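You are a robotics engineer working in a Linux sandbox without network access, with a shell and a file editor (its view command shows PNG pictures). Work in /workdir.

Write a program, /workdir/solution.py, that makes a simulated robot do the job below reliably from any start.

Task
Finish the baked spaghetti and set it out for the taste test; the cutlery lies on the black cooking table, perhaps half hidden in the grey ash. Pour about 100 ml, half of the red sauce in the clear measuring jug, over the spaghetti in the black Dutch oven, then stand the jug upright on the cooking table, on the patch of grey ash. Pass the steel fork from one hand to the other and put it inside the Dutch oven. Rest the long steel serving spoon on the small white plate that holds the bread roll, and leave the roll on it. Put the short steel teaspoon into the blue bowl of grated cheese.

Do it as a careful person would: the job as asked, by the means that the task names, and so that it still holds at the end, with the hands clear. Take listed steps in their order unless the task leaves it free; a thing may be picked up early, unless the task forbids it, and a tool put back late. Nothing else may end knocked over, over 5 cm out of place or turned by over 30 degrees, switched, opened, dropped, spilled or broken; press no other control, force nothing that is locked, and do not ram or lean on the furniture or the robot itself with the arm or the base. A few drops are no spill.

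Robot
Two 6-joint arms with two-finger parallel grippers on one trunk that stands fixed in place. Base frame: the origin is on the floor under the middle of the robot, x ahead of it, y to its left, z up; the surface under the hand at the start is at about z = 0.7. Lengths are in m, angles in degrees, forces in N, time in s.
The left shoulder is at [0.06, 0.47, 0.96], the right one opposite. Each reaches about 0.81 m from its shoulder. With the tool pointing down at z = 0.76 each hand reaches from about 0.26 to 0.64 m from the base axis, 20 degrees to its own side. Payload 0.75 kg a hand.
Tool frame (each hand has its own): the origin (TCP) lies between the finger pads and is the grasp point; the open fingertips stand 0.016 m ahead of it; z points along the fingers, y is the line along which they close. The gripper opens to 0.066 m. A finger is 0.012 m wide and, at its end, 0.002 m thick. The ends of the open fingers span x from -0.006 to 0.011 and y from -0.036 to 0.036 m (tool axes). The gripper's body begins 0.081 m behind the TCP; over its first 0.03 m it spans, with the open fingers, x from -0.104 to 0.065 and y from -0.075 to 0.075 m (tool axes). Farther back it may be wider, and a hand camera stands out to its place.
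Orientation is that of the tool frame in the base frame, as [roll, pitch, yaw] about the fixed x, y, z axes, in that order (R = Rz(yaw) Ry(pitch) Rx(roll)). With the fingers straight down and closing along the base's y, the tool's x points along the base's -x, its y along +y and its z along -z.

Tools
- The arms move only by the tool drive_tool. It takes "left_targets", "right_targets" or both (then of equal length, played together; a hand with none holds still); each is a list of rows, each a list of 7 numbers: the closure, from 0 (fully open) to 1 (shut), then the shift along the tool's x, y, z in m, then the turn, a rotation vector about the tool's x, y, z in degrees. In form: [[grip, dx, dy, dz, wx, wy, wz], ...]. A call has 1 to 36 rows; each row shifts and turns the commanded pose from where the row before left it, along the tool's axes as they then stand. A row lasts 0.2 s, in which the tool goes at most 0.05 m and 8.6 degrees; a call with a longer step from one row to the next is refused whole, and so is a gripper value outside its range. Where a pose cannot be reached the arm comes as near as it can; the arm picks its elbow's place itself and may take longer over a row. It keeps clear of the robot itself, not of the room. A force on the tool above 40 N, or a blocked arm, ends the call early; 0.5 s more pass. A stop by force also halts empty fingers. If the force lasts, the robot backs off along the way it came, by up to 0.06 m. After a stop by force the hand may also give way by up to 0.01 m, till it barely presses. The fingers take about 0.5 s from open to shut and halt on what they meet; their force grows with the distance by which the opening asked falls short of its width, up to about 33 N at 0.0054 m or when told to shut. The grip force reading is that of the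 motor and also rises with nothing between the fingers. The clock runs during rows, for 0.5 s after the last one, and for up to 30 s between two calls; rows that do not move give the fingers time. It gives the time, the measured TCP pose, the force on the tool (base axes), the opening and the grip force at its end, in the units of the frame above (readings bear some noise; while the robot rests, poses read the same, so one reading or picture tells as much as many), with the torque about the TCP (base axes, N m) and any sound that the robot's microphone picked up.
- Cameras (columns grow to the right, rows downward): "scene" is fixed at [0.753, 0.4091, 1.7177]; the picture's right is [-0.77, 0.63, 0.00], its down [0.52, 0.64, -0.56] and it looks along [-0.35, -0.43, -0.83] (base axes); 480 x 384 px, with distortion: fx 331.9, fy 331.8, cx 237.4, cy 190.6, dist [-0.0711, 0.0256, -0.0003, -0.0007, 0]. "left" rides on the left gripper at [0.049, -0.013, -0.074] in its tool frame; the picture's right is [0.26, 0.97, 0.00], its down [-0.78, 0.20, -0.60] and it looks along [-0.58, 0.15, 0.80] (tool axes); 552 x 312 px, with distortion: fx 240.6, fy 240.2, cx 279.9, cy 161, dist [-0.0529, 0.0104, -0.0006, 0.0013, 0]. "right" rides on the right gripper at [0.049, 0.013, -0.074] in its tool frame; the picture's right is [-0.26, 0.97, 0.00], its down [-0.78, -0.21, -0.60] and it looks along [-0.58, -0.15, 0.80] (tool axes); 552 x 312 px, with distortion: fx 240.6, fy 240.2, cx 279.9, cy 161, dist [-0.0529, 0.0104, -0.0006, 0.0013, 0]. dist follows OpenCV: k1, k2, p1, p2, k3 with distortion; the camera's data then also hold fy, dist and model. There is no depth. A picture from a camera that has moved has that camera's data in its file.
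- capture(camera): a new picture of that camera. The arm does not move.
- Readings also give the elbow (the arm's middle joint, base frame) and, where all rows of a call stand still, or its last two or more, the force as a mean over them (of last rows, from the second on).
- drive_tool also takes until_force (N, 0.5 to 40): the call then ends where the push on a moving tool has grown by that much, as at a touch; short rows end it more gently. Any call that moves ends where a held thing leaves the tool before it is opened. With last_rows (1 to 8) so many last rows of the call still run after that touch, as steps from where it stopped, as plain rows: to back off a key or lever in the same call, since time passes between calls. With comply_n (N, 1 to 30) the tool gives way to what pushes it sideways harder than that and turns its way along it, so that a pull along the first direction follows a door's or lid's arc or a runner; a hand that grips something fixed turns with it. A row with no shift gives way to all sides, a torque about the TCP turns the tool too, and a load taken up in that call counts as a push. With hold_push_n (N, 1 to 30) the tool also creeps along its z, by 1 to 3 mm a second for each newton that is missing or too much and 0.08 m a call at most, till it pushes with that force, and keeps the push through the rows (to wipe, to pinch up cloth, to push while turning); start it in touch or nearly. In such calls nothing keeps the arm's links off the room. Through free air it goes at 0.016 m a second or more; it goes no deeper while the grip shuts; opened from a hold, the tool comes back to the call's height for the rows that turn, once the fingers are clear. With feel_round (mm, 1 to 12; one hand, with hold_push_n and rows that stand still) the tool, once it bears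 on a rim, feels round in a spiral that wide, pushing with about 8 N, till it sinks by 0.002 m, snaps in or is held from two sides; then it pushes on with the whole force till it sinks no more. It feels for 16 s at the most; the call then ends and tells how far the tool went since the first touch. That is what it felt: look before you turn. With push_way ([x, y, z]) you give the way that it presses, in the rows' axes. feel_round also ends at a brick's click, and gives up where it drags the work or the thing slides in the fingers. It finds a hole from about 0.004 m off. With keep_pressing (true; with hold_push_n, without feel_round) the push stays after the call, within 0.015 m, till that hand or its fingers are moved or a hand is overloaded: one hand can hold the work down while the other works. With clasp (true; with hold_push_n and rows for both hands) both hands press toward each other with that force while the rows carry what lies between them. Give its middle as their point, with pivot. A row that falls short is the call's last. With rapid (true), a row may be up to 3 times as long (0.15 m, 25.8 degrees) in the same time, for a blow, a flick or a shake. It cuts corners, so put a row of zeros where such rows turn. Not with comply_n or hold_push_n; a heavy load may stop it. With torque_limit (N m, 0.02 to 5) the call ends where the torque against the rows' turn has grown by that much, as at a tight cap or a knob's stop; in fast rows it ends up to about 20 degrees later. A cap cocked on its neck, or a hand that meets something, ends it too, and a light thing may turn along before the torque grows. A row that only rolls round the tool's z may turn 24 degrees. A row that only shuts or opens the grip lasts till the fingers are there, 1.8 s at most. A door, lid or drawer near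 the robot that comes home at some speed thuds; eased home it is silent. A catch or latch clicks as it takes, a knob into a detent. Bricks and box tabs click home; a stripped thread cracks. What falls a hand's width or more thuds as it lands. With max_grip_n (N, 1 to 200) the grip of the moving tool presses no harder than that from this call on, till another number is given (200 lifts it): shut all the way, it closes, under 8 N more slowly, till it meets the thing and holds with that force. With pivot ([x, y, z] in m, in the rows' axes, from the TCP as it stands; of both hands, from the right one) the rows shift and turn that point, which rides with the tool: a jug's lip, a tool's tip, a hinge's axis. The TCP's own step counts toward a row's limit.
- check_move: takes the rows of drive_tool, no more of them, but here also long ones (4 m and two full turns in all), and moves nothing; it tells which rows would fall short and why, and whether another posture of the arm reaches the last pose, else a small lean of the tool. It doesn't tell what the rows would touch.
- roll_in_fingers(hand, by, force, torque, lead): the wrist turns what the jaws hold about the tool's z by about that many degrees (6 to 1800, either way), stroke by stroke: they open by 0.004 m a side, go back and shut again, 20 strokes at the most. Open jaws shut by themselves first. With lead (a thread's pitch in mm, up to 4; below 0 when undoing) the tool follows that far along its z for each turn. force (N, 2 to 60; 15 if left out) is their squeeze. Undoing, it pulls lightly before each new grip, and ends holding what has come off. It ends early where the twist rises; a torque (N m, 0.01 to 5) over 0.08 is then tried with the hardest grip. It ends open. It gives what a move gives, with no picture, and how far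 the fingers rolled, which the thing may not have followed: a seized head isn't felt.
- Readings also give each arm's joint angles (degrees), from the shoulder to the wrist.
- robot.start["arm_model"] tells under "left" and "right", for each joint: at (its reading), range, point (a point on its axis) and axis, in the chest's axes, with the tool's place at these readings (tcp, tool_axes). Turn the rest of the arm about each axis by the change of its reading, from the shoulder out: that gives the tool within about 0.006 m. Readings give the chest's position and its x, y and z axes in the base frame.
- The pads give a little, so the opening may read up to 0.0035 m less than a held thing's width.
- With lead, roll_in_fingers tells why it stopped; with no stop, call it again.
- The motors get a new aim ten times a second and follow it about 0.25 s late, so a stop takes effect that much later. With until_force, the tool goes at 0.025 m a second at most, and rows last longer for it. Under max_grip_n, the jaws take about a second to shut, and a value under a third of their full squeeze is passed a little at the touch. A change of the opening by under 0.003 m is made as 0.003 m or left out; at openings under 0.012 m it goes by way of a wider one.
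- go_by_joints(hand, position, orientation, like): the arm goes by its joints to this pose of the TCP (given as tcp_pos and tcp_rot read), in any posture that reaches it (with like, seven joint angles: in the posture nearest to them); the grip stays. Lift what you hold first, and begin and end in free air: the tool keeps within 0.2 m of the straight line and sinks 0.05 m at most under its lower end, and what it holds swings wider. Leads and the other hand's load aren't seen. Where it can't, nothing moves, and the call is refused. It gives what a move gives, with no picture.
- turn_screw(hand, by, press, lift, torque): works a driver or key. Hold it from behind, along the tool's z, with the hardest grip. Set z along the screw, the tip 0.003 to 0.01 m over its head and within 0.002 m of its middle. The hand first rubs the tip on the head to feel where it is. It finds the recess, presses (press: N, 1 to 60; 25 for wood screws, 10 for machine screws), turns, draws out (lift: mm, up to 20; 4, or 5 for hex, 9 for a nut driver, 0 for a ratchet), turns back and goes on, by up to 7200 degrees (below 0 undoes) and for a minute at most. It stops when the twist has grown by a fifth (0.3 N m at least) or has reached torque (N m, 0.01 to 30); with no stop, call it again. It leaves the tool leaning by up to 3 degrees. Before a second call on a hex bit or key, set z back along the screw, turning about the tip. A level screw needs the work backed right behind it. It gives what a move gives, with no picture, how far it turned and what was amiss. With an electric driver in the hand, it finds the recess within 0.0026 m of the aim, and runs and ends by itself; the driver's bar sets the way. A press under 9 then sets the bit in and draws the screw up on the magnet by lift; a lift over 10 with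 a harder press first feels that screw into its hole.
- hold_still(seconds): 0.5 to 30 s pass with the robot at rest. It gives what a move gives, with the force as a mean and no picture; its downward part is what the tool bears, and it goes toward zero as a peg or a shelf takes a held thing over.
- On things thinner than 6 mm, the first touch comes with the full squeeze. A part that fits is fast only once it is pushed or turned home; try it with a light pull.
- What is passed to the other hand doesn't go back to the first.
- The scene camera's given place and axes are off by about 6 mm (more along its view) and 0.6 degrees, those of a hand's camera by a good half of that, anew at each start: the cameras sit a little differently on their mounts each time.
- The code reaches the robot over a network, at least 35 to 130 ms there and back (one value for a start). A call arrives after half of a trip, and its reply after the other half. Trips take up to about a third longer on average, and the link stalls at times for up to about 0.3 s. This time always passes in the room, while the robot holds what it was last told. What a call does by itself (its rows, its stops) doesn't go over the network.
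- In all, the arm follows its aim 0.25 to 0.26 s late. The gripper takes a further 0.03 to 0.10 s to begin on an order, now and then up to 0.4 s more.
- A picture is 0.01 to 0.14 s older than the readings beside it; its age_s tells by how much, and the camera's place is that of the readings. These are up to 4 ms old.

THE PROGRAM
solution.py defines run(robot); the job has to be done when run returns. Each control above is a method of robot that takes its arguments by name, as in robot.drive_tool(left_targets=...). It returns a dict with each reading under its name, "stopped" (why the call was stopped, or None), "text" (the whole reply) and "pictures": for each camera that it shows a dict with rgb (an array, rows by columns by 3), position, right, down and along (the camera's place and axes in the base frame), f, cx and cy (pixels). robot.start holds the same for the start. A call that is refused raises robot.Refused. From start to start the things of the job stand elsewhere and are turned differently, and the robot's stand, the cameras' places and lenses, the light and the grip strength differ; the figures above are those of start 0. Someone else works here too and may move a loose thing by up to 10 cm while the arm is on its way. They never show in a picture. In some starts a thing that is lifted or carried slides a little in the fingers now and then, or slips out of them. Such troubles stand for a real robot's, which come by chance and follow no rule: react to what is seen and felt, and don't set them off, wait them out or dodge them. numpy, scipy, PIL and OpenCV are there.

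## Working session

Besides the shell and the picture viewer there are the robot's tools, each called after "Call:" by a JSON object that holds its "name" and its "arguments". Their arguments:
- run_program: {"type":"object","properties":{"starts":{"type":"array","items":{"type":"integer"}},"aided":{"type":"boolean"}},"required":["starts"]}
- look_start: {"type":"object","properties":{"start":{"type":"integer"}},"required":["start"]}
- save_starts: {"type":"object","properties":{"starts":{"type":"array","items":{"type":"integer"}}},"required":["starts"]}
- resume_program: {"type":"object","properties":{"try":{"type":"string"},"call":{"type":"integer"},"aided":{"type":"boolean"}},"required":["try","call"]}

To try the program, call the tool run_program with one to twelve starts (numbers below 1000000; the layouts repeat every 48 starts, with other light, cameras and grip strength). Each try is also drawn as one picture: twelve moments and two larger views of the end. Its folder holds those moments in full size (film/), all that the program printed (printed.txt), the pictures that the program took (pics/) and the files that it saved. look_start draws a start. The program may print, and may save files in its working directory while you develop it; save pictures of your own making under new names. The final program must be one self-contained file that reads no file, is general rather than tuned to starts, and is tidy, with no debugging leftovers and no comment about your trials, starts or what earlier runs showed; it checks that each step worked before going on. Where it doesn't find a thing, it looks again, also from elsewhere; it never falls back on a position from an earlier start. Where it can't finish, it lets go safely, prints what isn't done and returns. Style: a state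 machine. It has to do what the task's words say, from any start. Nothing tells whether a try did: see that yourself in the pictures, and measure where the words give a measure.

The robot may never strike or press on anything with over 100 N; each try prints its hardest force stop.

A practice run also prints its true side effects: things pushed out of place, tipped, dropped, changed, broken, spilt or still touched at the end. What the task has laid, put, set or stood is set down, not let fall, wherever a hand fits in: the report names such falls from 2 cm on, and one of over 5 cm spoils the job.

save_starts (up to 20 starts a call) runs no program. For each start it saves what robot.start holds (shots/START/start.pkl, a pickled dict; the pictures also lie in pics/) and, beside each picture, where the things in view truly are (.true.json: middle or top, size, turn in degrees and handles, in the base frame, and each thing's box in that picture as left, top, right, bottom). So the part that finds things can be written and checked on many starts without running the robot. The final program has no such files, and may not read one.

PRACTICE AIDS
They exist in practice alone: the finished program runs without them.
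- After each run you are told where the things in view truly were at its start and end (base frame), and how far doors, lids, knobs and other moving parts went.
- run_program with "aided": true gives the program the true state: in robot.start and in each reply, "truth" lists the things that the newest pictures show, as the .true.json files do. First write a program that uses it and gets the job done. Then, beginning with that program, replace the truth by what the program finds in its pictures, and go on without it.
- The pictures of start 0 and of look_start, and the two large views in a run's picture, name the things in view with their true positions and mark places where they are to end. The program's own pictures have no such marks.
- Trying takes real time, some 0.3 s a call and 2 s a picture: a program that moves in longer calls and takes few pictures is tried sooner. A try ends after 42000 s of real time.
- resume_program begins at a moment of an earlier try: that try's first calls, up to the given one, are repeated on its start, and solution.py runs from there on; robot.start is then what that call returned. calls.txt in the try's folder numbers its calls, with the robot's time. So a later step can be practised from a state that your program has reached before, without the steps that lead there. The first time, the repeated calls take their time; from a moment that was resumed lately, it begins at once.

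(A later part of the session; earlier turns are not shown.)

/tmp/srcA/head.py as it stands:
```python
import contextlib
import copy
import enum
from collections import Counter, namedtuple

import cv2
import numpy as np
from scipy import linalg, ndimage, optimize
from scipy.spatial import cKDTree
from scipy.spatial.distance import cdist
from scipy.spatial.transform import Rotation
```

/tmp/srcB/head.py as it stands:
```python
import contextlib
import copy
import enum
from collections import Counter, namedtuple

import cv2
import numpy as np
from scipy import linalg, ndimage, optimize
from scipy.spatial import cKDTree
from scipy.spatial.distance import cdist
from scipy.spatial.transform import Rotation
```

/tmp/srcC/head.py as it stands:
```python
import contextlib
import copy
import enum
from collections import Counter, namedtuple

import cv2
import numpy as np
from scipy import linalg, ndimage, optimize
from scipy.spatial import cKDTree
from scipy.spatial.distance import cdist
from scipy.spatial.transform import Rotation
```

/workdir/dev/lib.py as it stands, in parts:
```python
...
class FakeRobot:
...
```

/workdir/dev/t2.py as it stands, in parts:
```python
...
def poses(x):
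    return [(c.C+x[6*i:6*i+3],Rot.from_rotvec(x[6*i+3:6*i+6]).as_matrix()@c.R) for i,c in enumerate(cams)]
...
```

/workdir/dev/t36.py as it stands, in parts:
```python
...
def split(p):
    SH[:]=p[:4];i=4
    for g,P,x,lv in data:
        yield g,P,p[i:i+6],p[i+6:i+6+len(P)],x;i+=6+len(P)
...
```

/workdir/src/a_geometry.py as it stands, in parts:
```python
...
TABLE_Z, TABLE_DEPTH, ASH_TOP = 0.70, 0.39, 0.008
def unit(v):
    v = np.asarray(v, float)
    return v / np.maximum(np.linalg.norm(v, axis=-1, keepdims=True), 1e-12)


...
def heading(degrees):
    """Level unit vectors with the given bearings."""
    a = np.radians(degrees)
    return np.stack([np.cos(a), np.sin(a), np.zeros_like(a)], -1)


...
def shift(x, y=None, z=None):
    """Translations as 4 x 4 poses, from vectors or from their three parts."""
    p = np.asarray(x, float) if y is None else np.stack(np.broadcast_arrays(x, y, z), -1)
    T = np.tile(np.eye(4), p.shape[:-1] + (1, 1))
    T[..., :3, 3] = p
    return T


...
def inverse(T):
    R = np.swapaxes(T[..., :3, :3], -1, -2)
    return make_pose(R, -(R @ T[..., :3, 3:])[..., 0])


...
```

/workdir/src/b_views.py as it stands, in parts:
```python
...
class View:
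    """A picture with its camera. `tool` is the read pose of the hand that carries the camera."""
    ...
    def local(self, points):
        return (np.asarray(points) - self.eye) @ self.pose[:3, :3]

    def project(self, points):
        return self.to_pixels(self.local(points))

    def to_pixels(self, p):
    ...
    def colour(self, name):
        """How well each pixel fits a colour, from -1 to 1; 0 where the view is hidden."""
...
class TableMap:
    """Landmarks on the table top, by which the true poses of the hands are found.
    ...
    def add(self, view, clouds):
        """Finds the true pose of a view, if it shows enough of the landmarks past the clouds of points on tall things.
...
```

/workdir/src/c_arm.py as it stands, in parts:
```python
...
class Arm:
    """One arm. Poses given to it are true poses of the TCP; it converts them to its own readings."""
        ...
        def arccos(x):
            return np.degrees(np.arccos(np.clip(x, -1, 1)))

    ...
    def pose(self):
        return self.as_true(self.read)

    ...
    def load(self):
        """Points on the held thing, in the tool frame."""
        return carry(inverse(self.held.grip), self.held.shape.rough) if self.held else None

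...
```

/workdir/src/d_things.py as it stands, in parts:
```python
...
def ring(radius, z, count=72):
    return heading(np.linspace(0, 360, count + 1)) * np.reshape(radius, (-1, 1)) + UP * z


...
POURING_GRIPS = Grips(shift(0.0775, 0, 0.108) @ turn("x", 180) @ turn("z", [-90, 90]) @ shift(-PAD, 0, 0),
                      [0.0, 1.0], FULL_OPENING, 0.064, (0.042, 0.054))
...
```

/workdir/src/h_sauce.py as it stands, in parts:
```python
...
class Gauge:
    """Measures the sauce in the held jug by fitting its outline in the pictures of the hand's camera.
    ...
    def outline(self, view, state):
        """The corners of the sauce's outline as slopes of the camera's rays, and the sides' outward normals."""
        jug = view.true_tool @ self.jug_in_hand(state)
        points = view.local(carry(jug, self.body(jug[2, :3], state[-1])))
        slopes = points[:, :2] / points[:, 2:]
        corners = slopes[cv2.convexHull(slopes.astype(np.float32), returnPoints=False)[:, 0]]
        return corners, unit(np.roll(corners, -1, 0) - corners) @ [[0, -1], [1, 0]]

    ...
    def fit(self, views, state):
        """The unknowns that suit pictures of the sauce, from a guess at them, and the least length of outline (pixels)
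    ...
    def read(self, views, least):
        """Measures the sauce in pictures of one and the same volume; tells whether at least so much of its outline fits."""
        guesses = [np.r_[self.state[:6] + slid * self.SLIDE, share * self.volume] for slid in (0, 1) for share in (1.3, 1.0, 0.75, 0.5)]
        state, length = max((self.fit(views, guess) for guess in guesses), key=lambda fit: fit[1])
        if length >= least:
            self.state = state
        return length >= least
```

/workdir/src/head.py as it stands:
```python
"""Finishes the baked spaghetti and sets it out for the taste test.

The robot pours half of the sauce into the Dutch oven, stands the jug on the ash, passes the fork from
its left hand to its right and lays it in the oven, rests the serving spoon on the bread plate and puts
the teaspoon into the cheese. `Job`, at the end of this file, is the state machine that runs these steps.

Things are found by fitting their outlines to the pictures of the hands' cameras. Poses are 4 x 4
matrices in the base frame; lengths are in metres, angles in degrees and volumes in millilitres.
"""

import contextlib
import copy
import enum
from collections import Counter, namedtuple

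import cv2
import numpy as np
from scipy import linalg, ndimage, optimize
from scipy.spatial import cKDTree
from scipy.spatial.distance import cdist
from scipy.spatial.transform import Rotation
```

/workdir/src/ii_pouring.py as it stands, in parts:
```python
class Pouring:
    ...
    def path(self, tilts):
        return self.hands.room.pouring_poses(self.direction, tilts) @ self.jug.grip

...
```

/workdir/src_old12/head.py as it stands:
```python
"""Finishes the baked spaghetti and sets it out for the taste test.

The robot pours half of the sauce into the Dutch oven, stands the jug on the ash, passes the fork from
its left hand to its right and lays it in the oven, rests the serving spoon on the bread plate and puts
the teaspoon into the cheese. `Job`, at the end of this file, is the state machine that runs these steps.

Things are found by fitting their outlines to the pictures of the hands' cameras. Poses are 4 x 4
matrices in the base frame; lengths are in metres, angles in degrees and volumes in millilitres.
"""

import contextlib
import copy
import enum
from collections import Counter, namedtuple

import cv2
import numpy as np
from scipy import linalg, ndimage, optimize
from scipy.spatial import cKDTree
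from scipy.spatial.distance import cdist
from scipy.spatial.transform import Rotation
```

View /workdir/dev/v.png

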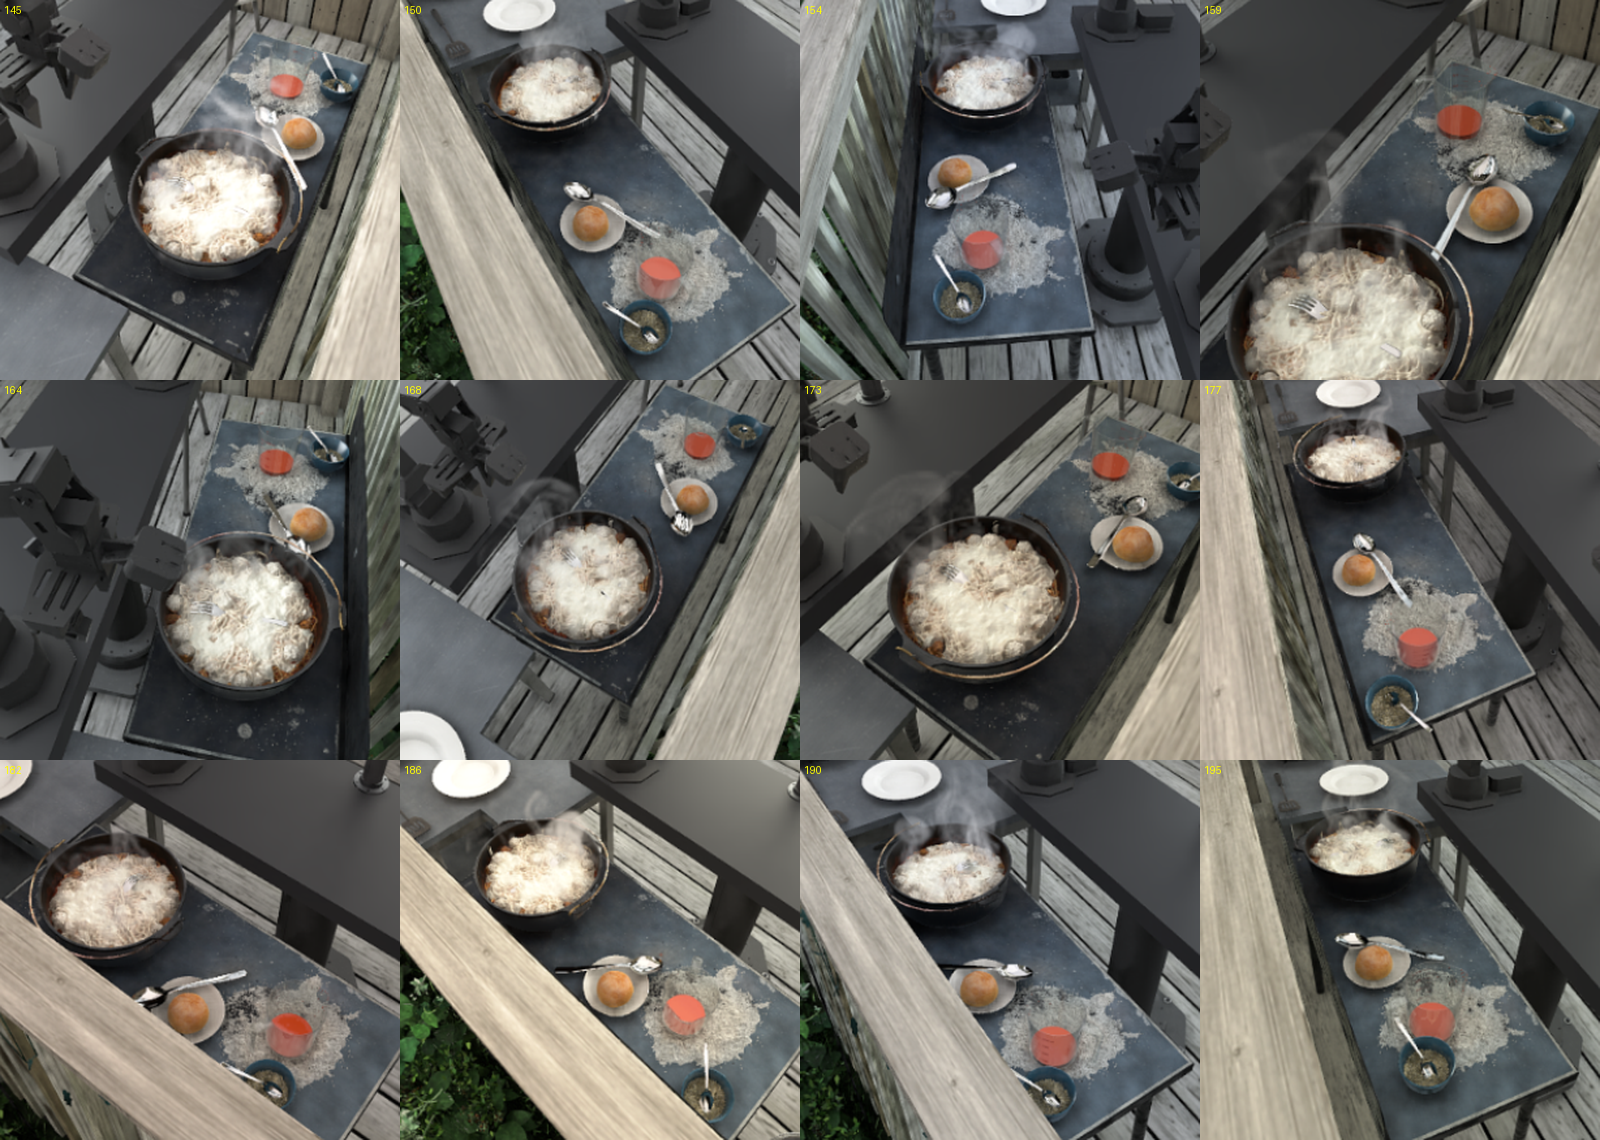

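```bash
cd /workdir && cat src/ii_pouring.py; echo ------; cat dev/t37.py | head -60; echo -----; sed -n 1,75p src/b_views.py; grep -n "SAUCE_\|def sauce_radius" -A1 src/d_things.py | head -20
```

```text
class Pouring:
    """One visit of the jug to the oven. The jug is tipped to the tilt at which it keeps the wanted volume,
    and back to a lesser tilt, at which the sauce is measured."""

    MEASURING_TILTS, LEAST_OUTLINES = (52, 42, 32, 47), (200, 170, 140, 110)
    # The last ml at a tilt run too slowly to be waited for.
    DRIBBLE = 3.0

    def __init__(self, hands):
        self.hands, self.arm, self.jug = hands, hands.right, hands.things["jug"]
        self.direction = hands.room.pouring_direction(self.jug.grip)[1]
        if self.direction is None:
            raise Setback("the jug cannot be tipped over the oven")
        self.gauge = Gauge(self.jug.grip, hands.sauce)
        self.tilt, self.lead = 0.0, 0.0

    def path(self, tilts):
        return self.hands.room.pouring_poses(self.direction, tilts) @ self.jug.grip

    def tip(self, tilt, pace):
        self.arm.follow(self.path(np.linspace(self.tilt, tilt, int(abs(tilt - self.tilt)) + 2)), pace)
        self.tilt = tilt

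    def picture(self, tilt):
        self.tip(tilt, 0.25)
        self.arm.wait(0.8)
        return self.hands.snap(self.arm)

    def measure(self, views=()):
        """Measures the sauce, with further pictures as long as these do not show it well."""
        for tilt, least in zip(self.MEASURING_TILTS, self.LEAST_OUTLINES):
            views = [*views[-1:], self.picture(tilt)]
            if self.gauge.read(views, least):
                self.jug.grip, self.jug.shape, self.hands.sauce = self.gauge.grip, jug_shape(self.gauge.volume), self.gauge.volume
                return
        raise Setback("the sauce in the jug cannot be measured")

    def pour_off(self, amount):
        """Pours so many ml, and learns by how much the tilt has to lead the computed one."""
        tilt = Gauge.tilt_for(self.gauge.volume - amount - self.DRIBBLE) + self.lead
        self.tip(Gauge.tilt_for(self.gauge.volume) + self.lead - 3, 0.2)
        self.tip(tilt, 0.05)
        self.arm.wait(3.5)
        self.measure()
        self.lead = np.clip(tilt - Gauge.tilt_for(self.gauge.volume), -10, 10)
------
from pl import *
for run in sys.argv[1:]:
    log,arms,V=pour_views(run);x,P=true_in_hand(V);U=np.r_[[1e3]*3,[57.3]*3]
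    g=Gauge(POURING_GRIPS.poses[0],200);g.state[2]=.004;g.state[3]=-.03
    n=g.fit(P[:2]);print('true',x[:6]*U,'fit',g.state[:6]*U,round(g.volume),n)
    for v in P[2:-3]:
        n=g.fit([v],5);t=np.degrees(np.arccos((v.true_tool@inverse(g.grip))[2,2]));print(f"{v.jug['tilt']}/{t:.0f}:{g.volume:.0f}({Gauge.tilt_for(g.volume)-t:.1f})",end=' ')
    n=g.fit(P[-3:-1],2);print('\nafter',g.state[:6]*U,round(g.volume),n)
-----
# ------------------------------------------------------------------ pictures

# Ranges of log(red / green), log(green / blue), their difference and the brightness.
COLOURS = {
    "sauce": [(0.38, 3.0), (-0.2, 1.5), (0.18, 3.0), (0.15, 1.0)],
    "bread": [(0.16, 0.7), (0.14, 0.9), (-0.4, 0.16), (0.25, 1.0)],
    "blue": [(-1.0, -0.10), (-0.35, 0.25), (-1.0, -0.12), (0.05, 1.0)],
    "cheese": [(-0.1, 0.25), (0.08, 0.5), (-0.4, 0.0), (0.15, 0.55)],
    "pale": [(-0.12, 0.25), (-0.15, 0.3), (-0.25, 0.15), (0.30, 1.0)],
    "slate": [(-0.4, -0.02), (-0.35, 0.15), (-0.25, 0.15), (0.05, 0.45)],
}


class View:
    """A picture with its camera. `tool` is the read pose of the hand that carries the camera."""

    def __init__(self, picture, arm=None):
        self.rgb = np.asarray(picture["rgb"])
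        self.height, self.width = self.rgb.shape[:2]
        self.K = np.array([[picture["f"], 0, picture["cx"]],
                           [0, picture.get("fy", picture["f"]), picture["cy"]], [0, 0, 1.0]])
        self.dist = np.array(picture.get("dist", np.zeros(5)), float)
        u, _, vt = np.linalg.svd(np.array([picture["right"], picture["down"], picture["along"]]).T)
        camera = make_pose(u @ vt, picture["position"])
        self.arm = arm
        self.tool = arm.read.copy() if arm else camera
        self.open_view = arm.open_view() if arm else np.ones(self.rgb.shape[:2], np.float32)
        self.uncluttered = self.open_view
        self.basis = arm.error_basis(self.tool) if arm else None
        self.place(self.basis @ arm.error_weights if arm else np.zeros(6))
        self.located = False
        self.colours, self.fields = {}, {}

    def place(self, error):
        """Takes the camera's carrier to be off its reading by `error`."""
        self.error = error
        self.true_tool = nudged(self.tool, error)
        self.pose = self.true_tool @ self.arm.mount if self.arm else self.true_tool
        self.eye = self.pose[:3, 3]

    def local(self, points):
        return (np.asarray(points) - self.eye) @ self.pose[:3, :3]

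    def project(self, points):
        return self.to_pixels(self.local(points))

    def to_pixels(self, p):
        depth = np.maximum(p[..., 2], 1e-4)
        x, y = np.clip(p[..., 0] / depth, -3, 3), np.clip(p[..., 1] / depth, -3, 3)
        k1, k2, p1, p2, _ = self.dist
        r2 = x * x + y * y
        radial = 1 + k1 * r2 + k2 * r2 * r2
        u = x * radial + 2 * p1 * x * y + p2 * (r2 + 2 * x * x)
        v = y * radial + p1 * (r2 + 2 * y * y) + 2 * p2 * x * y
        return np.stack([self.K[0, 0] * u + self.K[0, 2], self.K[1, 1] * v + self.K[1, 2]], -1)

    def slopes(self, pixels):
        pixels = np.asarray(pixels, float).reshape(-1, 1, 2)
        return cv2.undistortPoints(pixels, self.K, self.dist).reshape(-1, 2)

    def rays(self, pixels):
        s = self.slopes(pixels)
        return unit(np.c_[s, np.ones(len(s))] @ self.pose[:3, :3].T)

    def on_level(self, pixels, z):
        rays = self.rays(pixels)
        return self.eye + rays * ((z - self.eye[2]) / np.minimum(rays[:, 2], -1e-3))[:, None]

    def sample(self, image, points):
        """Values of an image of this view at the given points in space; 0 outside the picture."""
        return pick(image, self.project(points))

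    def colour(self, name):
        """How well each pixel fits a colour, from -1 to 1; 0 where the view is hidden."""
        if name not in self.colours:
4:JUG_FOOT, SAUCE_BOTTOM, SAUCE_FLARE = 0.049, 0.0048, 0.052
5-
--
7:def sauce_radius(z):
8:    return JUG_FOOT + SAUCE_FLARE * z
9-
--
78:    level = SAUCE_BOTTOM + volume * 1e-6 / (np.pi * sauce_radius(0.015) ** 2)
79-    rim = ring(0.0595 + 0.012 * np.exp(-((np.linspace(0, 360, 145) - 180) / 17) ** 2), 0.145, 144)
```

```bash
cd /workdir && cat dev/lib.py | head -40; python3 - <<'P'
import json,glob,numpy as np
for s in (154,):
    for f in sorted(glob.glob(f'runs/034_start{s}/pics/*right.json')):
        j=json.load(open(f)); print(f[-14:-5],np.round(j['position'],2),np.round(j['along'],2))
P
```

```text
import sys,pickle,json,time,glob,os; sys.path.insert(0,'/workdir/dev')
import os;SRC=os.environ.get('SRC','/workdir/src')
for f in [SRC+'/head.py']+sorted(glob.glob(SRC+'/[a-y]*_*.py')): exec(compile(open(f).read(),f,'exec'))
from mont import mont
np.set_printoptions(precision=1,suppress=True,linewidth=220)
class FakeRobot:
    def __init__(s,start): s.start=start
def load_log(run):
    run=(glob.glob(f'/workdir/runs/{run}')+glob.glob(f'/workdir/runs/{run}*'))[0]
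    return pickle.load(open(f'{run}/log.pkl','rb'))
def load_views(run,locate=True):
    log=load_log(run);rb=FakeRobot(log[0][2])
    arms={n:Arm(rb,n) for n in('left','right')};V=[];M=TableMap(list(arms.values()))
    for k,(n,a,r) in enumerate(log):
        if 'left_tcp_pos' in r:
            for x in arms.values():x.note(r)
        for c,p in r.get('pictures',{}).items():
            if k==0 and c!='scene': continue
            v=View(p,arms.get(c));v.name=c;v.k=k;v.truth=r.get('truth')
            if locate and v.arm: M.add(v)
            V.append(v)
    return log,arms,V,M
def truth(log):
    T={}
    for n,a,r in log[::-1]:
        for t in r.get('truth') or []: T[t['name']]=t
    return T
def draw(im,v,P,col,k=1,closed=False,n=8):
    P=np.asarray(P,float)
    if closed:P=np.vstack([P,P[:1]])
    Q=np.vstack([np.linspace(a,b,n) for a,b in zip(P[:-1],P[1:])])
    Q=Q[v.local(Q)[:,2]>0.02]
    if len(Q)>1: cv2.polylines(im,[np.round(((v.project(Q)+0.5)*k-0.5)*16).astype(np.int32)],False,col,1,cv2.LINE_AA,4)
def dots(im,v,P,col,k=1):
    P=np.asarray(P,float).reshape(-1,3);P=P[v.local(P)[:,2]>0.02]
    for u in (v.project(P)+.5)*k-.5:
        if 0<=u[0]<im.shape[1]-1 and 0<=u[1]<im.shape[0]-1: im[int(round(u[1])),int(round(u[0]))]=col
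def bgr(v,k=1): return cv2.resize(v.rgb[...,::-1],None,fx=k,fy=k,interpolation=cv2.INTER_CUBIC)
def crop(im,v,P,k,size):
    u=((v.project(np.array([P]))[0]+.5)*k).astype(int);h=size//2
000_right [ 0.29 -0.08  1.12] [ 0.57 -0.16 -0.8 ]
023_right [ 0.42 -0.21  1.03] [ 0.09  0.53 -0.85]
025_right [ 0.15 -0.    0.98] [ 0.9  -0.19 -0.38]
028_right [0.42 0.   1.1 ] [ 0.03 -0.1  -0.99]
031_right [ 0.41 -0.63  1.07] [-0.12  0.74 -0.66]
034_right [ 0.15 -0.36  1.07] [ 0.74 -0.1  -0.67]
049_right [ 0.28 -0.    0.95] [ 0.14  0.56 -0.81]
055_right [ 0.29 -0.    0.91] [ 0.16  0.55 -0.82]
061_right [ 0.29 -0.    0.88] [ 0.17  0.55 -0.82]
071_right [ 0.13 -0.12  1.02] [ 0.62  0.46 -0.63]
074_right [ 0.5  -0.05  1.11] [-0.37  0.1  -0.92]
076_right [0.18 0.13 1.06] [ 0.5  -0.42 -0.76]
084_right [0.26 0.01 0.95] [ 0.24  0.52 -0.82]
087_right [0.26 0.01 0.91] [ 0.24  0.53 -0.82]
090_right [0.26 0.01 0.88] [ 0.24  0.53 -0.81]
100_right [ 0.41 -0.14  1.12] [ 0.44  0.48 -0.76]
104_right [ 0.42 -0.18  1.11] [ 0.36  0.7  -0.62]
111_right [ 0.42 -0.18  1.11] [ 0.36  0.68 -0.63]
119_right [ 0.42 -0.18  1.12] [ 0.36  0.7  -0.62]
123_right [ 0.32 -0.06  0.92] [-0.13  0.57 -0.81]
165_right [ 0.39 -0.12  0.95] [-0.65  0.75  0.11]
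167_right [ 0.4  -0.11  0.93] [-0.65  0.75  0.12]
170_right [ 0.4  -0.12  0.94] [-0.65  0.76  0.11]
172_right [ 0.4  -0.07  0.93] [-0.64  0.76  0.11]
174_right [ 0.39 -0.04  0.93] [-0.64  0.76  0.11]
184_right [ 0.48 -0.22  0.95] [ 0.7  -0.17 -0.69]
190_right [ 0.46 -0.22  0.95] [ 0.7  -0.17 -0.69]
192_right [ 0.38 -0.23  1.  ] [ 0.55 -0.07 -0.83]
```

Call:
{"name": "save_starts", "arguments": {"starts": [145,150,154,159,164,168,173,177,182,186,190,195]}}

```text
shots/145: start.pkl, pics/000_scene.true.json, pics/000_right.true.json, pics/000_left.true.json
shots/150: start.pkl, pics/000_scene.true.json, pics/000_right.true.json, pics/000_left.true.json
shots/154: start.pkl, pics/000_scene.true.json, pics/000_right.true.json, pics/000_left.true.json
shots/159: start.pkl, pics/000_scene.true.json, pics/000_right.true.json, pics/000_left.true.json
shots/164: start.pkl, pics/000_scene.true.json, pics/000_right.true.json, pics/000_left.true.json
shots/168: start.pkl, pics/000_scene.true.json, pics/000_right.true.json, pics/000_left.true.json
shots/173: start.pkl, pics/000_scene.true.json, pics/000_right.true.json, pics/000_left.true.json
shots/177: start.pkl, pics/000_scene.true.json, pics/000_right.true.json, pics/000_left.true.json
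shots/182: start.pkl, pics/000_scene.true.json, pics/000_right.true.json, pics/000_left.true.json
shots/186: start.pkl, pics/000_scene.true.json, pics/000_right.true.json, pics/000_left.true.json
shots/190: start.pkl, pics/000_scene.true.json, pics/000_right.true.json, pics/000_left.true.json
shots/195: start.pkl, pics/000_scene.true.json, pics/000_right.true.json, pics/000_left.true.json
```

```bash
cd /workdir && cat src/c_arm.py | sed -n 1,190p; sed -n 75,260p src/b_views.py
```

```text
# ------------------------------------------------------------------ arms

class Setback(Exception):
    """A step did not go as planned. `thing` is a thing that is no longer where it was taken to be,
    and `blocked` an arm that has met something unforeseen."""

    def __init__(self, message, thing=None, blocked=None):
        super().__init__(message)
        self.thing, self.blocked = thing, blocked


FULL_OPENING, EMPTY_OPENING = 0.066, 0.0004
TIP, CAMERA = 0.016, (0.047, 0.0, -0.096)
# Cross sections of a finger: tool z, least and greatest tool x, inner and outer face beyond half the opening.
FINGER = np.array([[TIP, -0.002, 0.007, 0.0, 0.004], [-0.030, -0.0183, 0.018, 0.0043, 0.024],
                   [-0.050, -0.025, 0.026, 0.006, 0.038], [-0.081, -0.020, 0.024, 0.006, 0.036]])
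PAD, FINGER_TINT = 0.0025, (1.0, 1.0, 0.96)
# The gripper's body, cameras and wrist as balls: tool x, y, z and radius.
PALM = np.array([[x, y, -0.099, 0.019] for x in (-0.01, 0.01) for y in np.linspace(-0.058, 0.058, 7)]
                + [[-0.080, 0, -0.108, 0.031], [-0.045, 0, -0.110, 0.022]]
                + [[CAMERA[0], y, CAMERA[2], 0.019] for y in (-0.012, 0.012)] + [[0, 0, z, 0.038] for z in (-0.135, -0.165, -0.195)])


def finger_section(z):
    return [np.interp(-z, -FINGER[:, 0], FINGER[:, k]) for k in range(1, 5)]


def hand_balls(opening):
    balls = []
    for z in (0.013, 0.007, 0.0, -0.008, -0.018, -0.030, -0.045, -0.062):
        low, high, inner, outer = finger_section(z)
        radius = max((outer - inner) / 2, 0.003)
        balls += [[x, side * (opening + inner + outer) / 2, z, radius]
                  for x in (low + radius * 0.8, high - radius * 0.8) for side in (-1, 1)]
    return np.vstack([balls, PALM])


class Arm:
    """One arm. Poses given to it are true poses of the TCP; it converts them to its own readings."""

    ELBOW = np.array([0.06, 0.0, 0.3])
    FOREARM, HAND = 0.3, 0.1997
    LOWEST = np.array([-170, -95, 30, -160, 14, -169.0])
    HIGHEST = np.array([170, 67, 168, 160, 118, 169.0])
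    SAG = np.array([0, 0.9, 0.25, 0, 0, 0])
    FRICTION = np.array([0.18, 0.8, 0.45, 0.25, 0.25, 0.25])
    TOUCH = 14.0

    def __init__(self, robot, name):
        self.robot, self.name = robot, name
        start = robot.start
        self.shoulder = np.array(start["arm_model"][name]["point"][1]) + start["chest position"]
        self.note(start)
        self.command = self.read.copy()
        self.asked_opening = FULL_OPENING
        self.lag = np.c_[self.SAG, self.FRICTION]
        self.lag_spread = np.eye(2) * (0.3 * self.FRICTION[:, None, None]) ** 2
        self.error_weights = np.zeros(self.error_basis(self.read).shape[-1])
        self.held = self.grips = None
        self.mask_margin = 21
        self.camera = View(start["pictures"][name])
        self.mount = inverse(self.read) @ self.camera.pose
        self.balance = self.white_balance()

    def note(self, reply):
        R = Rotation.from_euler("xyz", reply[self.name + "_tcp_rot"], degrees=True).as_matrix()
        self.read = make_pose(R, reply[self.name + "_tcp_pos"])
        self.opening = reply[self.name + "_gripper_width"]
        self.reply = reply

    # kinematics

    def frames(self, q):
        """The frames of the six joints and of the TCP."""
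        q = np.moveaxis(np.asarray(q), -1, 0)
        waist = shift(self.shoulder) @ turn("z", q[0])
        upper = waist @ turn("y", q[1])
        fore = upper @ shift(self.ELBOW) @ turn("y", q[2])
        roll = fore @ shift(0, 0, self.FOREARM) @ turn("z", q[3])
        wrist = roll @ turn("y", q[4])
        hand = wrist @ turn("z", q[5])
        return waist, upper, fore, roll, wrist, hand, hand @ shift(0, 0, self.HAND)

    def forward(self, q):
        return self.frames(q)[-1]

    def joints(self, T):
        """Joint angles with the elbow up and the wrist bent down; the arm is stretched where T is too far."""
        wrist = T[..., :3, 3] - self.HAND * T[..., :3, 2] - self.shoulder
        upper, offset = np.linalg.norm(self.ELBOW), np.degrees(np.arctan2(self.ELBOW[0], self.ELBOW[2]))
        span = np.linalg.norm(wrist, axis=-1)

        def arccos(x):
            return np.degrees(np.arccos(np.clip(x, -1, 1)))

        waist = bearing(wrist)
        elbow = arccos((span ** 2 - upper ** 2 - self.FOREARM ** 2) / (2 * upper * self.FOREARM)) + offset
        lift = arccos(wrist[..., 2] / span) - arccos((span ** 2 + upper ** 2 - self.FOREARM ** 2) / (2 * upper * span)) - offset
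        M = turn("y", -lift - elbow) @ turn("z", -waist) @ T
        twist = np.degrees(np.arctan2(M[..., 2, 1], -M[..., 2, 0]))
        return np.stack([waist, lift, elbow, bearing(M[..., :3, 2]), arccos(M[..., 2, 2]), twist], -1)

    def leeway(self, q):
        """Degrees left to the nearest joint limit."""
        return np.minimum(q - self.LOWEST, self.HIGHEST - q).min(-1)

    def reach(self, T):
        """The leeway of the joints at true poses."""
        leeway = self.leeway(self.joints(T))
        close = np.abs(leeway) < 20
        leeway[close] = self.leeway(self.joints(self.as_read(T[close])))
        return leeway

    def strain(self, T):
        """A cost for a nearly stretched arm, whose joints' friction reads as a large force."""
        return np.maximum(52 - self.joints(T)[..., 2], 0) / 5

    def error_basis(self, T):
        """The ways in which the true pose may differ from a read one, each scaled to its usual size:
        joint offsets, sag of the joints, a misplaced base and a misplaced camera."""
        frames = self.frames(self.joints(T))
        tcp = T[..., :3, 3]
        columns = []

        def swing(axis, pivot, degrees):
            axis = np.broadcast_to(axis, tcp.shape) * np.radians(degrees)
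            columns.append(np.concatenate([np.cross(axis, tcp - pivot), axis], -1))

        def slide(axis, metres):
            columns.append(np.concatenate([np.broadcast_to(axis, tcp.shape) * metres, 0 * tcp], -1))

        weight_at = tcp - 0.1 * T[..., :3, 2]
        for frame, along, offset, sag in zip(frames, (2, 1, 1, 2, 1, 2), (1.5, 1.5, 1.5, 3, 2, 2.5), (0, 1, 2, 8, 8, 0)):
            axis, pivot = frame[..., :3, along], frame[..., :3, 3]
            swing(axis, pivot, offset)
            if sag:
                swing(axis, pivot, sag * (np.cross(weight_at - pivot, -UP) * axis).sum(-1, keepdims=True))
        for k in range(3):
            slide(np.eye(3)[k], 0.007)
            swing(np.eye(3)[k], self.shoulder, 1.2)
            slide(T[..., :3, k], 0.004)
            swing(T[..., :3, k], tcp, 1.0)
        return np.stack(columns, -1)

    def as_true(self, T):
        return nudged(T, self.error_basis(T) @ self.error_weights)

    def as_read(self, T):
        read = T
        for _ in range(2):
            read = nudged(T, -self.error_basis(read) @ self.error_weights)
        return read

    @property
    def pose(self):
        return self.as_true(self.read)

    @property
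    def load(self):
        """Points on the held thing, in the tool frame."""
        return carry(inverse(self.held.grip), self.held.shape.rough) if self.held else None

    def balls(self, T, opening=None, load=None):
        """Centres and radii of balls that cover the arm, the hand and a load (points in the tool frame)."""
        hand = hand_balls(max(self.opening, self.asked_opening) if opening is None else opening)
        if load is not None:
            hand = np.vstack([hand, np.c_[load, np.full(len(load), 0.002)]])
        frames = self.frames(self.joints(T))
        elbow, wrist = frames[2][..., None, :3, 3], frames[3][..., None, :3, 3]
        forearm = elbow + np.linspace(0, 0.87, 8)[:, None] * (wrist - elbow)
        return np.concatenate([carry(T, hand[:, :3]), forearm], -2), np.r_[hand[:, 3], [0.034] * 8]

    def open_view(self):
        """Where the hand's camera sees past the fingers and the cutlery in them (1) and where not (0)."""
        clouds = hulls(self.held, inverse(self.held.grip)) if self.held and self.held.name in CUTLERY else []
        sections = [(z, *finger_section(z)) for z in np.linspace(TIP, -0.064, 17)]
        for side in (-1, 1):
            slices = [[[x, side * (self.opening / 2 + y), z] for x in (low, high) for y in (inner, outer)]
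                      for z, low, high, inner, outer in sections]
            clouds += [near + far for near, far in zip(slices, slices[1:])]
        mask = self.camera.past(carry(inverse(self.mount), cloud) for cloud in clouds)
        return cv2.erode(mask, np.ones((self.mask_margin,) * 2)).astype(np.float32)

    def white_balance(self):
        """The gains that free the hand's camera of its colour cast, by the dark grey of the fingers."""
        pixels = self.camera.rgb[cv2.erode(1 - self.open_view(), np.ones((55, 55))) > 0]
        dark = pixels.sum(1) <= np.percentile(pixels.sum(1), 80)
        gains = FINGER_TINT / (pixels[dark].mean(0) + 6)
        return np.float32(gains / gains.mean())

        if name not in self.colours:
            rgb = (cv2.GaussianBlur(self.rgb.astype(np.float32), (0, 0), 0.7) + 6) * (self.arm.balance if self.arm else 1)
            warm, yellow = np.log(rgb[..., 0] / rgb[..., 1]), np.log(rgb[..., 1] / rgb[..., 2])
            values = np.stack([warm, yellow, warm - yellow, rgb.max(-1) / 400], -1)
            low, high = np.array(COLOURS[name], np.float32).T
            inside = np.minimum(values - low, high - values).min(-1)
            self.colours[name] = np.clip(inside / 0.04, -1, 1)
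        return self.colours[name] * self.uncluttered

    def edges(self, blur):
        if blur not in self.fields:
            self.fields[blur] = edge_field(self.rgb, self.uncluttered, blur)
        return self.fields[blur]

    def past(self, clouds):
        """Where the camera sees past the convex hulls of clouds of points, which are given in its own frame."""
        mask = np.ones(self.rgb.shape[:2], np.uint8)
        for cloud in clouds:
            cloud = cloud[cloud[:, 2] > 0.015]
            if len(cloud):
                cv2.fillConvexPoly(mask, cv2.convexHull(self.to_pixels(cloud).astype(np.int32)), 0)
        return mask

    def whole(self):
        """This view with all that the camera's own hand does not hide."""
        other = copy.copy(self)
        other.uncluttered, other.fields = self.open_view, {}
        return other

    def where(self, test):
        """The mask of the pixels that pass a test, which is given every other one of them."""
        pixels = np.stack(np.meshgrid(np.arange(0, self.width, 2), np.arange(0, self.height, 2)), -1) + 0.5
        passed = test(pixels).reshape(pixels.shape[:2]).astype(np.uint8)
        return cv2.resize(passed, (self.width, self.height), interpolation=cv2.INTER_NEAREST)

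    def downward(self):
        """This view less what it sees at a grazing angle."""
        other, steep = self.without([]), self.where(lambda pixels: self.rays(pixels)[:, 2] < -0.45)
        other.open_view, other.uncluttered = self.open_view * steep, self.uncluttered * steep
        return other

    def without(self, clouds, table=None):
        """This view less the known things (clouds of points) and all that is not within the table's border."""
        def on_table(pixels):
            x, y, _ = carry(inverse(table), self.on_level(pixels, TABLE_Z)).T
            return (x > 0.006) & (x < TABLE_DEPTH - 0.008) & (y < -0.006)

        mask = self.past(map(self.local, clouds))
        if table is not None:
            mask &= self.where(on_table)
        other = copy.copy(self)
        other.uncluttered = self.uncluttered * cv2.erode(mask, np.ones((5, 5)))
        other.colours, other.fields = {}, {}
        return other


def edge_field(rgb, usable, blur):
    """The direction of the edge at each pixel as (cos 2a, sin 2a), shortened where the edge is faint."""
    image = np.sqrt(rgb.astype(np.float32) + 8)
    dx, dy = (cv2.Scharr(image, -1, *order, scale=1 / 32) for order in ((1, 0), (0, 1)))
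    mean = np.full((1, 3), 1 / 3, np.float32)
    xx, yy, xy = (cv2.transform(a * b, mean) for a, b in ((dx, dx), (dy, dy), (dx, dy)))
    strength = (xx + yy + 0.006) ** 0.75
    field = np.dstack([(yy - xx) / strength * usable, -2 * xy / strength * usable])
    return cv2.GaussianBlur(field, (0, 0), blur)


def doubled(directions):
    """Plane directions as (cos 2a, sin 2a)."""
    x, y = directions[..., 0], directions[..., 1]
    return np.stack([x * x - y * y, 2 * x * y], -1) / (x * x + y * y + 1e-12)[..., None]


def pick(image, pixels):
    """Interpolated values of an image at pixels (... x 2); 0 outside the picture."""
    shape = pixels.shape[:-1]
    count = int(np.prod(shape))
    flat = np.zeros((-(-max(count, 1) // 1024) * 1024, 2), np.float32)
    flat[:count] = pixels.reshape(-1, 2)
    values = cv2.remap(image, flat.reshape(-1, 1024, 2), None, cv2.INTER_LINEAR)
    return values.reshape((-1,) + image.shape[2:])[:count].reshape(shape + image.shape[2:])


def level_grid(low, high, step, z):
    """Points of a level grid; rows run along x and columns along y."""
    x, y = np.meshgrid(np.arange(low[0], high[0], step), np.arange(low[1], high[1], step), indexing="ij")
    return np.stack([x, y, np.full_like(x, z)], -1)


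class TableMap:
    """Landmarks on the table top, by which the true poses of the hands are found.

    The joint readings are some degrees off. Each picture is matched to the landmarks, and a
    bundle adjustment then fits the landmarks, the pictures' poses and each arm's error model.
    """

    LOW, HIGH = (0.17, -0.25), (0.72, 0.50)
    LEVEL, LEVEL_SPREAD, ASH_DEPTH = TABLE_Z + 0.003, 0.004, 0.0062
    SPREAD = np.r_[[0.0015] * 3, [np.radians(0.4)] * 3]
    FOUNDING_VIEWS, LATER_VIEWS = 8, 6

    def __init__(self, arms):
        self.arms = arms
        self.sift = cv2.SIFT_create(contrastThreshold=0.012)
        self.views = []
        self.points = np.zeros((0, 3))
        self.looks = np.zeros((0, 128), np.float32)
        self.heights = np.zeros(0)
        self.sightings = []

    def features(self, view):
        """Places, looks and likely heights of the marks that a picture shows on the table."""
        def shown(grid, pixels):
            return (pick(view.uncluttered, pixels) > 0.99) & (unit(view.eye - grid)[..., 2] > 0.35)

        step, coarse = 0.001, level_grid(self.LOW, self.HIGH, 0.01, self.LEVEL)
        reached = np.vstack([coarse[shown(coarse, view.project(coarse))], view.eye])
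        low, high = np.clip([reached.min(0)[:2] - 0.02, reached.max(0)[:2] + 0.02], self.LOW, self.HIGH)
        grid = level_grid(low, high + 0.01, step, self.LEVEL)
        pixels = np.stack([view.project(row) for row in grid]).astype(np.float32)
        grain = max(view.eye[2] - self.LEVEL, 0.05) / view.K[0, 0]
        grey = cv2.GaussianBlur(cv2.cvtColor(view.rgb, cv2.COLOR_RGB2GRAY), (0, 0), 0.4 * step / grain)
        usable = shown(grid, pixels)
        keys, looks = self.sift.detectAndCompute(pick(grey, pixels), cv2.erode(usable.astype(np.uint8), np.ones((7, 7))))
        if looks is None:
            return np.zeros((0, 3)), np.zeros((0, 128), np.float32), np.zeros(0)
        cells = np.array([key.pt[::-1] for key in keys])
        rounded, first = np.unique(np.round(cells).astype(int), axis=0, return_index=True)
        points = np.c_[low + cells[first] * step, np.full(len(first), self.LEVEL)]
        ash, seen = (cv2.blur(layer.astype(np.float32), (45, 45))[tuple(rounded.T)]
                     for layer in (usable & (pick(view.colour("pale"), pixels) > 0), usable))
        return points, looks[first], TABLE_Z + self.ASH_DEPTH * (ash / seen) ** 3

    def likest(self, points, looks):
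        """For each feature the likest landmark near it, or -1 if one at another place is almost as like."""
        gaps = (looks ** 2).sum(1)[:, None] + (self.looks ** 2).sum(1) - 2 * looks @ self.looks.T
        gaps[cdist(points[:, :2], self.points[:, :2]) > 0.09] = np.inf
        best, least = gaps.argmin(1), gaps.min(1)
        gaps[cdist(self.points[best, :2], self.points[:, :2]) < 0.004] = np.inf
        return np.where(least < np.minimum(0.68 * gaps.min(1), 300 ** 2), best, -1)

    def match(self, points, looks):
        """Pairs (feature, landmark) that look alike and agree on one plane."""
        if len(points) < 12 or len(self.points) < 12:
            return np.zeros((2, 0), int)
        best = np.concatenate([self.likest(points[k:k + 100], looks[k:k + 100]) for k in range(0, len(points), 100)])
        ours = np.flatnonzero(best >= 0)
        if len(ours) < 12:
            return np.zeros((2, 0), int)
        _, agree = cv2.findHomography(points[ours, :2], self.points[best[ours], :2], cv2.RANSAC, 0.003, maxIters=5000)
        ours = ours[agree[:, 0] > 0] if agree is not None else ours[:0]
        return np.array([ours, best[ours]])

    def add(self, view, clouds):
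        """Finds the true pose of a view, if it shows enough of the landmarks past the clouds of points on tall things.
        The first views found the map."""
        points, looks, heights = self.features(view.without(clouds))
        ours, theirs = self.match(points, looks)
        if self.views and len(ours) < 16:
            return
        if len(self.views) == self.FOUNDING_VIEWS + self.LATER_VIEWS:
            del self.views[self.FOUNDING_VIEWS], self.sightings[self.FOUNDING_VIEWS]
        new = np.setdiff1d(np.arange(len(points) if len(self.views) < self.FOUNDING_VIEWS else 0), ours)
        if len(self.points):
            crowd = cKDTree(self.points).query_ball_point(points[new], 0.01, return_length=True)
            new = new[crowd < 14]
        marks = np.r_[theirs, len(self.points) + np.arange(len(new))].astype(int)
        pixels = view.project(points[np.r_[ours, new].astype(int)])
        self.sightings.append((marks, view.slopes(pixels) if len(pixels) else pixels))
        self.points = np.vstack([self.points, points[new]])
        self.looks = np.vstack([self.looks, looks[new]])
        self.heights = np.r_[self.heights, heights[new]]
        self.views.append(view)
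        view.located = True
        self.adjust()

    def adjust(self, rounds=6):
        views, count = self.views, len(self.views)
        seen_in = np.concatenate([np.full(len(marks), k) for k, (marks, _) in enumerate(self.sightings)])
        marks = np.concatenate([marks for marks, _ in self.sightings])
        slopes = np.vstack([slopes for _, slopes in self.sightings])
        shared = np.bincount(marks)[marks] > 1
        used, mark = np.unique(marks[shared], return_inverse=True)
        which, slope = seen_in[shared], slopes[shared]
        focal = np.array([view.K[0, 0] for view in views])[which]
        prior = self.prior()
```

```bash
cd /workdir && grep -n "def pour" -A32 src/j_job.py | head -60; cat > dev/t95.py <<'P'
# measures the sauce of an unlogged try from its pictures: standing jug before/after, and held jug over the oven
from lib import *
from PIL import Image
END={145:(.434,.183,178),150:(.524,.214,93),154:(.518,.275,119),159:(.31,.191,-148),164:(.456,.269,-31),168:(.47,.167,96),173:(.36,.247,180),177:(.512,.257,168),182:(.456,.198,-26),186:(.51,.158,-151),190:(.527,.285,118),195:(.491,.204,3)}
BEG={145:(.315,-.03,180),150:(.377,-.023,-173),154:(.366,.042,179),159:(.265,-.03,180),164:(.315,.02,180),168:(.315,-.08,180),173:(.315,.02,180),177:(.372,.006,102),182:(.315,-.03,180),186:(.385,-.014,-163),190:(.365,.02,180),195:(.315,-.03,180)}
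def views_of(run,s):
    rb=FakeRobot(pickle.load(open(f'/workdir/shots/{s}/start.pkl','rb')))
    arms={n:Arm(rb,n) for n in('left','right')};V=[];M=TableMap(list(arms.values()))
    for f in sorted(glob.glob(f'/workdir/runs/{run}_start{s}/pics/*.json')):
        k,c=os.path.basename(f)[:-5].split('_')
        if c=='scene' or int(k)==0: continue
        p=json.load(open(f));p['rgb']=np.array(Image.open(f[:-4]+'png').convert('RGB'))
        a=arms[c];a.read=View(p).pose@inverse(a.mount)
        v=View(p,a);v.k=int(k);v.name=c;M.add(v,[]);v.colours={};V.append(v)
    return arms,V
class Standing(Gauge):
    SPREAD=np.r_[.006,.006,.003,np.radians([.3,.3,.3]),500.]
def standing(v,xy,guess):
    T=shift(xy[0],xy[1],TABLE_Z);u=v.project(ring(.055,.02,16)@np.eye(3)+T[:3,3])
    if (u.min(0)<5).any() or (u.max(0)>[v.width-5,v.height-5]).any() or v.local(T[:3,3])[2]<.05: return None
    el=np.degrees(np.arcsin(unit(v.eye-T[:3,3])[2]))
    if el>62: return None
    g=Standing(inverse(T)@v.true_tool,guess)
    st,n=max((g.fit([v],np.r_[np.zeros(6),x]) for x in (70,150,230)),key=lambda f:f[1])
    c,_=g.outline(v,st);per=np.linalg.norm(c-np.roll(c,1,0),axis=1).sum()*v.K[0,0]
    return (st[-1],n/per,el,g,st) if n/per>.6 else None
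if __name__=='__main__':
  for s in map(int,sys.argv[1:]):
    arms,V=views_of('034',s)
    ax=lambda t:np.array(t[:2])-.015*heading(t[2])[:2]
    P=[]
    for v in V:
        J=v.true_tool@inverse(POURING_GRIPS.poses[0]);t=np.degrees(np.arccos(J[2,2]))
        if v.name=='right' and 22<t<62 and J[2,3]>.8 and (v.colour('sauce')>0).sum()>2500: P.append(v)
    g=Gauge(POURING_GRIPS.poses[0],200);out=[]
    if g.read(P[:2],140): out.append(round(g.volume))
    for v in P[2:]: out.append(round(g.volume) if g.read([v],140) else None)
    B=[r for v in V if v.k<P[0].k and (r:=standing(v,ax(BEG[s]),200))]
    E=[r for v in V if v.k>P[-1].k and (r:=standing(v,ax(END[s]),100))]
    print(s,'held:',out,'poured',out[0]-out[-1],'| standing before',[round(r[0]) for r in B],'after',[round(r[0]) for r in E],flush=True)
P
cd dev && export OMP_NUM_THREADS=1 OPENBLAS_NUM_THREADS=1 && (python3 t95.py 145 150 154 159 164 168 > /tmp/a.txt 2>&1 & python3 t95.py 173 177 182 186 190 195 > /tmp/b.txt 2>&1; wait; cat /tmp/a.txt /tmp/b.txt | cut -c1-260 | tail -30)
```

```text
111:    def pour(self):
112-        pouring = Pouring(self.hands)
113-        self.hands.park(self.left)
114-        self.hands.go(self.right, pouring.path([0])[0])
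115-        self.hands.follow_oven()
116-        try:
117-            pouring.measure([pouring.picture(34)])
118-            if self.sauce_to_keep is None:
119-                self.sauce_to_keep = self.hands.sauce - (PORTION + self.hands.sauce / 2) / 2
120-            for share in (0.5, 1, 1, 1, 1):
121-                if self.hands.sauce > self.sauce_to_keep + self.SAUCE_TOLERANCE:
122-                    pouring.pour_off(share * (self.hands.sauce - self.sauce_to_keep))
123-            self.poured = self.hands.sauce <= self.sauce_to_keep + self.SAUCE_TOLERANCE
124-        finally:
125-            if self.right.held:
126-                pouring.tip(0, 0.45)
127-        return self.next_step()
128-
129-    def stand_jug(self):
130-        """Only the left hand reaches the ash; the right one leaves the jug for it between the arms."""
131-        poses, costs = self.ash_places
132-        turning = apart(poses, self.jug.pose)[1] / 120
133-        move = self.room.best_move(self.jug, [self.left], GRIPS["jug"], poses, costs + turning, self.room.loose_pieces())
134-        if move is None:
135-            grips = self.room.standing_grips(poses, costs)
136-            if not len(grips.costs):
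137-                self.ash_places = None
138-            self.hands.bring_within_reach(self.jug, {self.left: grips})
139-        else:
140-            self.hands.carry_out(self.jug, move)
141-            self.jug.done = True
142-        return self.next_step()
143-
145 held: [208, 179, 115, 97] poured 111 | standing before [47, 228] after []
150 held: [214, 213, 176, 112] poured 102 | standing before [] after [47]
Traceback (most recent call last):
  File "/workdir/dev/t95.py", line 40, in <module>
    print(s,'held:',out,'poured',out[0]-out[-1],'| standing before',[round(r[0]) for r in B],'after',[round(r[0]) for r in E],flush=True)
                                 ~~~~~~^~~~~~~~
TypeError: unsupported operand type(s) for -: 'NoneType' and 'int'
173 held: [207, 210, 178, 116] poured 91 | standing before [] after [25, 54, 45, 22, 54, 43, 18]
177 held: [212, 177, 119, 102] poured 110 | standing before [] after []
Traceback (most recent call last):
  File "/workdir/dev/t95.py", line 40, in <module>
    print(s,'held:',out,'poured',out[0]-out[-1],'| standing before',[round(r[0]) for r in B],'after',[round(r[0]) for r in E],flush=True)
                                 ~~~~~~^~~~~~~~
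TypeError: unsupported operand type(s) for -: 'NoneType' and 'int'
```

```bash
cd /workdir/dev && cat > t96.py <<'P'
from t95 import *
s=int(sys.argv[1]);arms,V=views_of('034',s);ax=lambda t:np.array(t[:2])-.015*heading(t[2])[:2]
ims=[]
def show(v,g,st,txt,k=3,size=330):
    im=bgr(v,k);c,_=g.outline(v,st);u=v.to_pixels(np.c_[c,np.ones(len(c))]);raw=im.copy()
    cv2.polylines(im,[np.round(((u+.5)*k-.5)*16).astype(np.int32)],True,(0,255,0),1,cv2.LINE_AA,4)
    m=((u.min(0)+u.max(0))/2*k).astype(int);h=int(np.ptp(u,axis=0).max()*k*.7)
    im=cv2.copyMakeBorder(im,h,h,h,h,0)[m[1]:m[1]+2*h,m[0]:m[0]+2*h];im=cv2.resize(im,(size,size),interpolation=cv2.INTER_AREA)
    cv2.putText(im,txt,(3,14),0,.5,(0,255,255),1);ims.append(im)
for v in V:
    J=v.true_tool@inverse(POURING_GRIPS.poses[0]);t=np.degrees(np.arccos(J[2,2]))
    if v.name=='right' and 15<t<70 and J[2,3]>.78: print(v.k,round(t),np.round(J[:3,3]*100),(v.colour('sauce')>0).sum())
    r=standing(v,ax(END[s]),100)
    if r: show(v,r[3],r[4],f'{v.k} {r[0]:.0f}ml el{r[2]:.0f} fit{r[1]:.2f}')
while len(ims)%4: ims.append(0*ims[0])
cv2.imwrite('v.png',np.vstack([np.hstack(ims[i:i+4]) for i in range(0,len(ims),4)]))
P
export OMP_NUM_THREADS=1 OPENBLAS_NUM_THREADS=1; python3 t96.py 173
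```

```text
23 60 [ 34. -13.  86.] 2873
26 18 [26. -7. 82.] 2658
28 31 [33.  0. 92.] 5342
31 55 [ 45. -44. 100.] 0
33 54 [ 27. -30.  93.] 26
108 34 [ 35. -16.  91.] 13569
111 51 [ 34. -14.  92.] 14217
119 50 [ 35. -14.  92.] 12907
126 51 [ 35. -14.  93.] 9912
```

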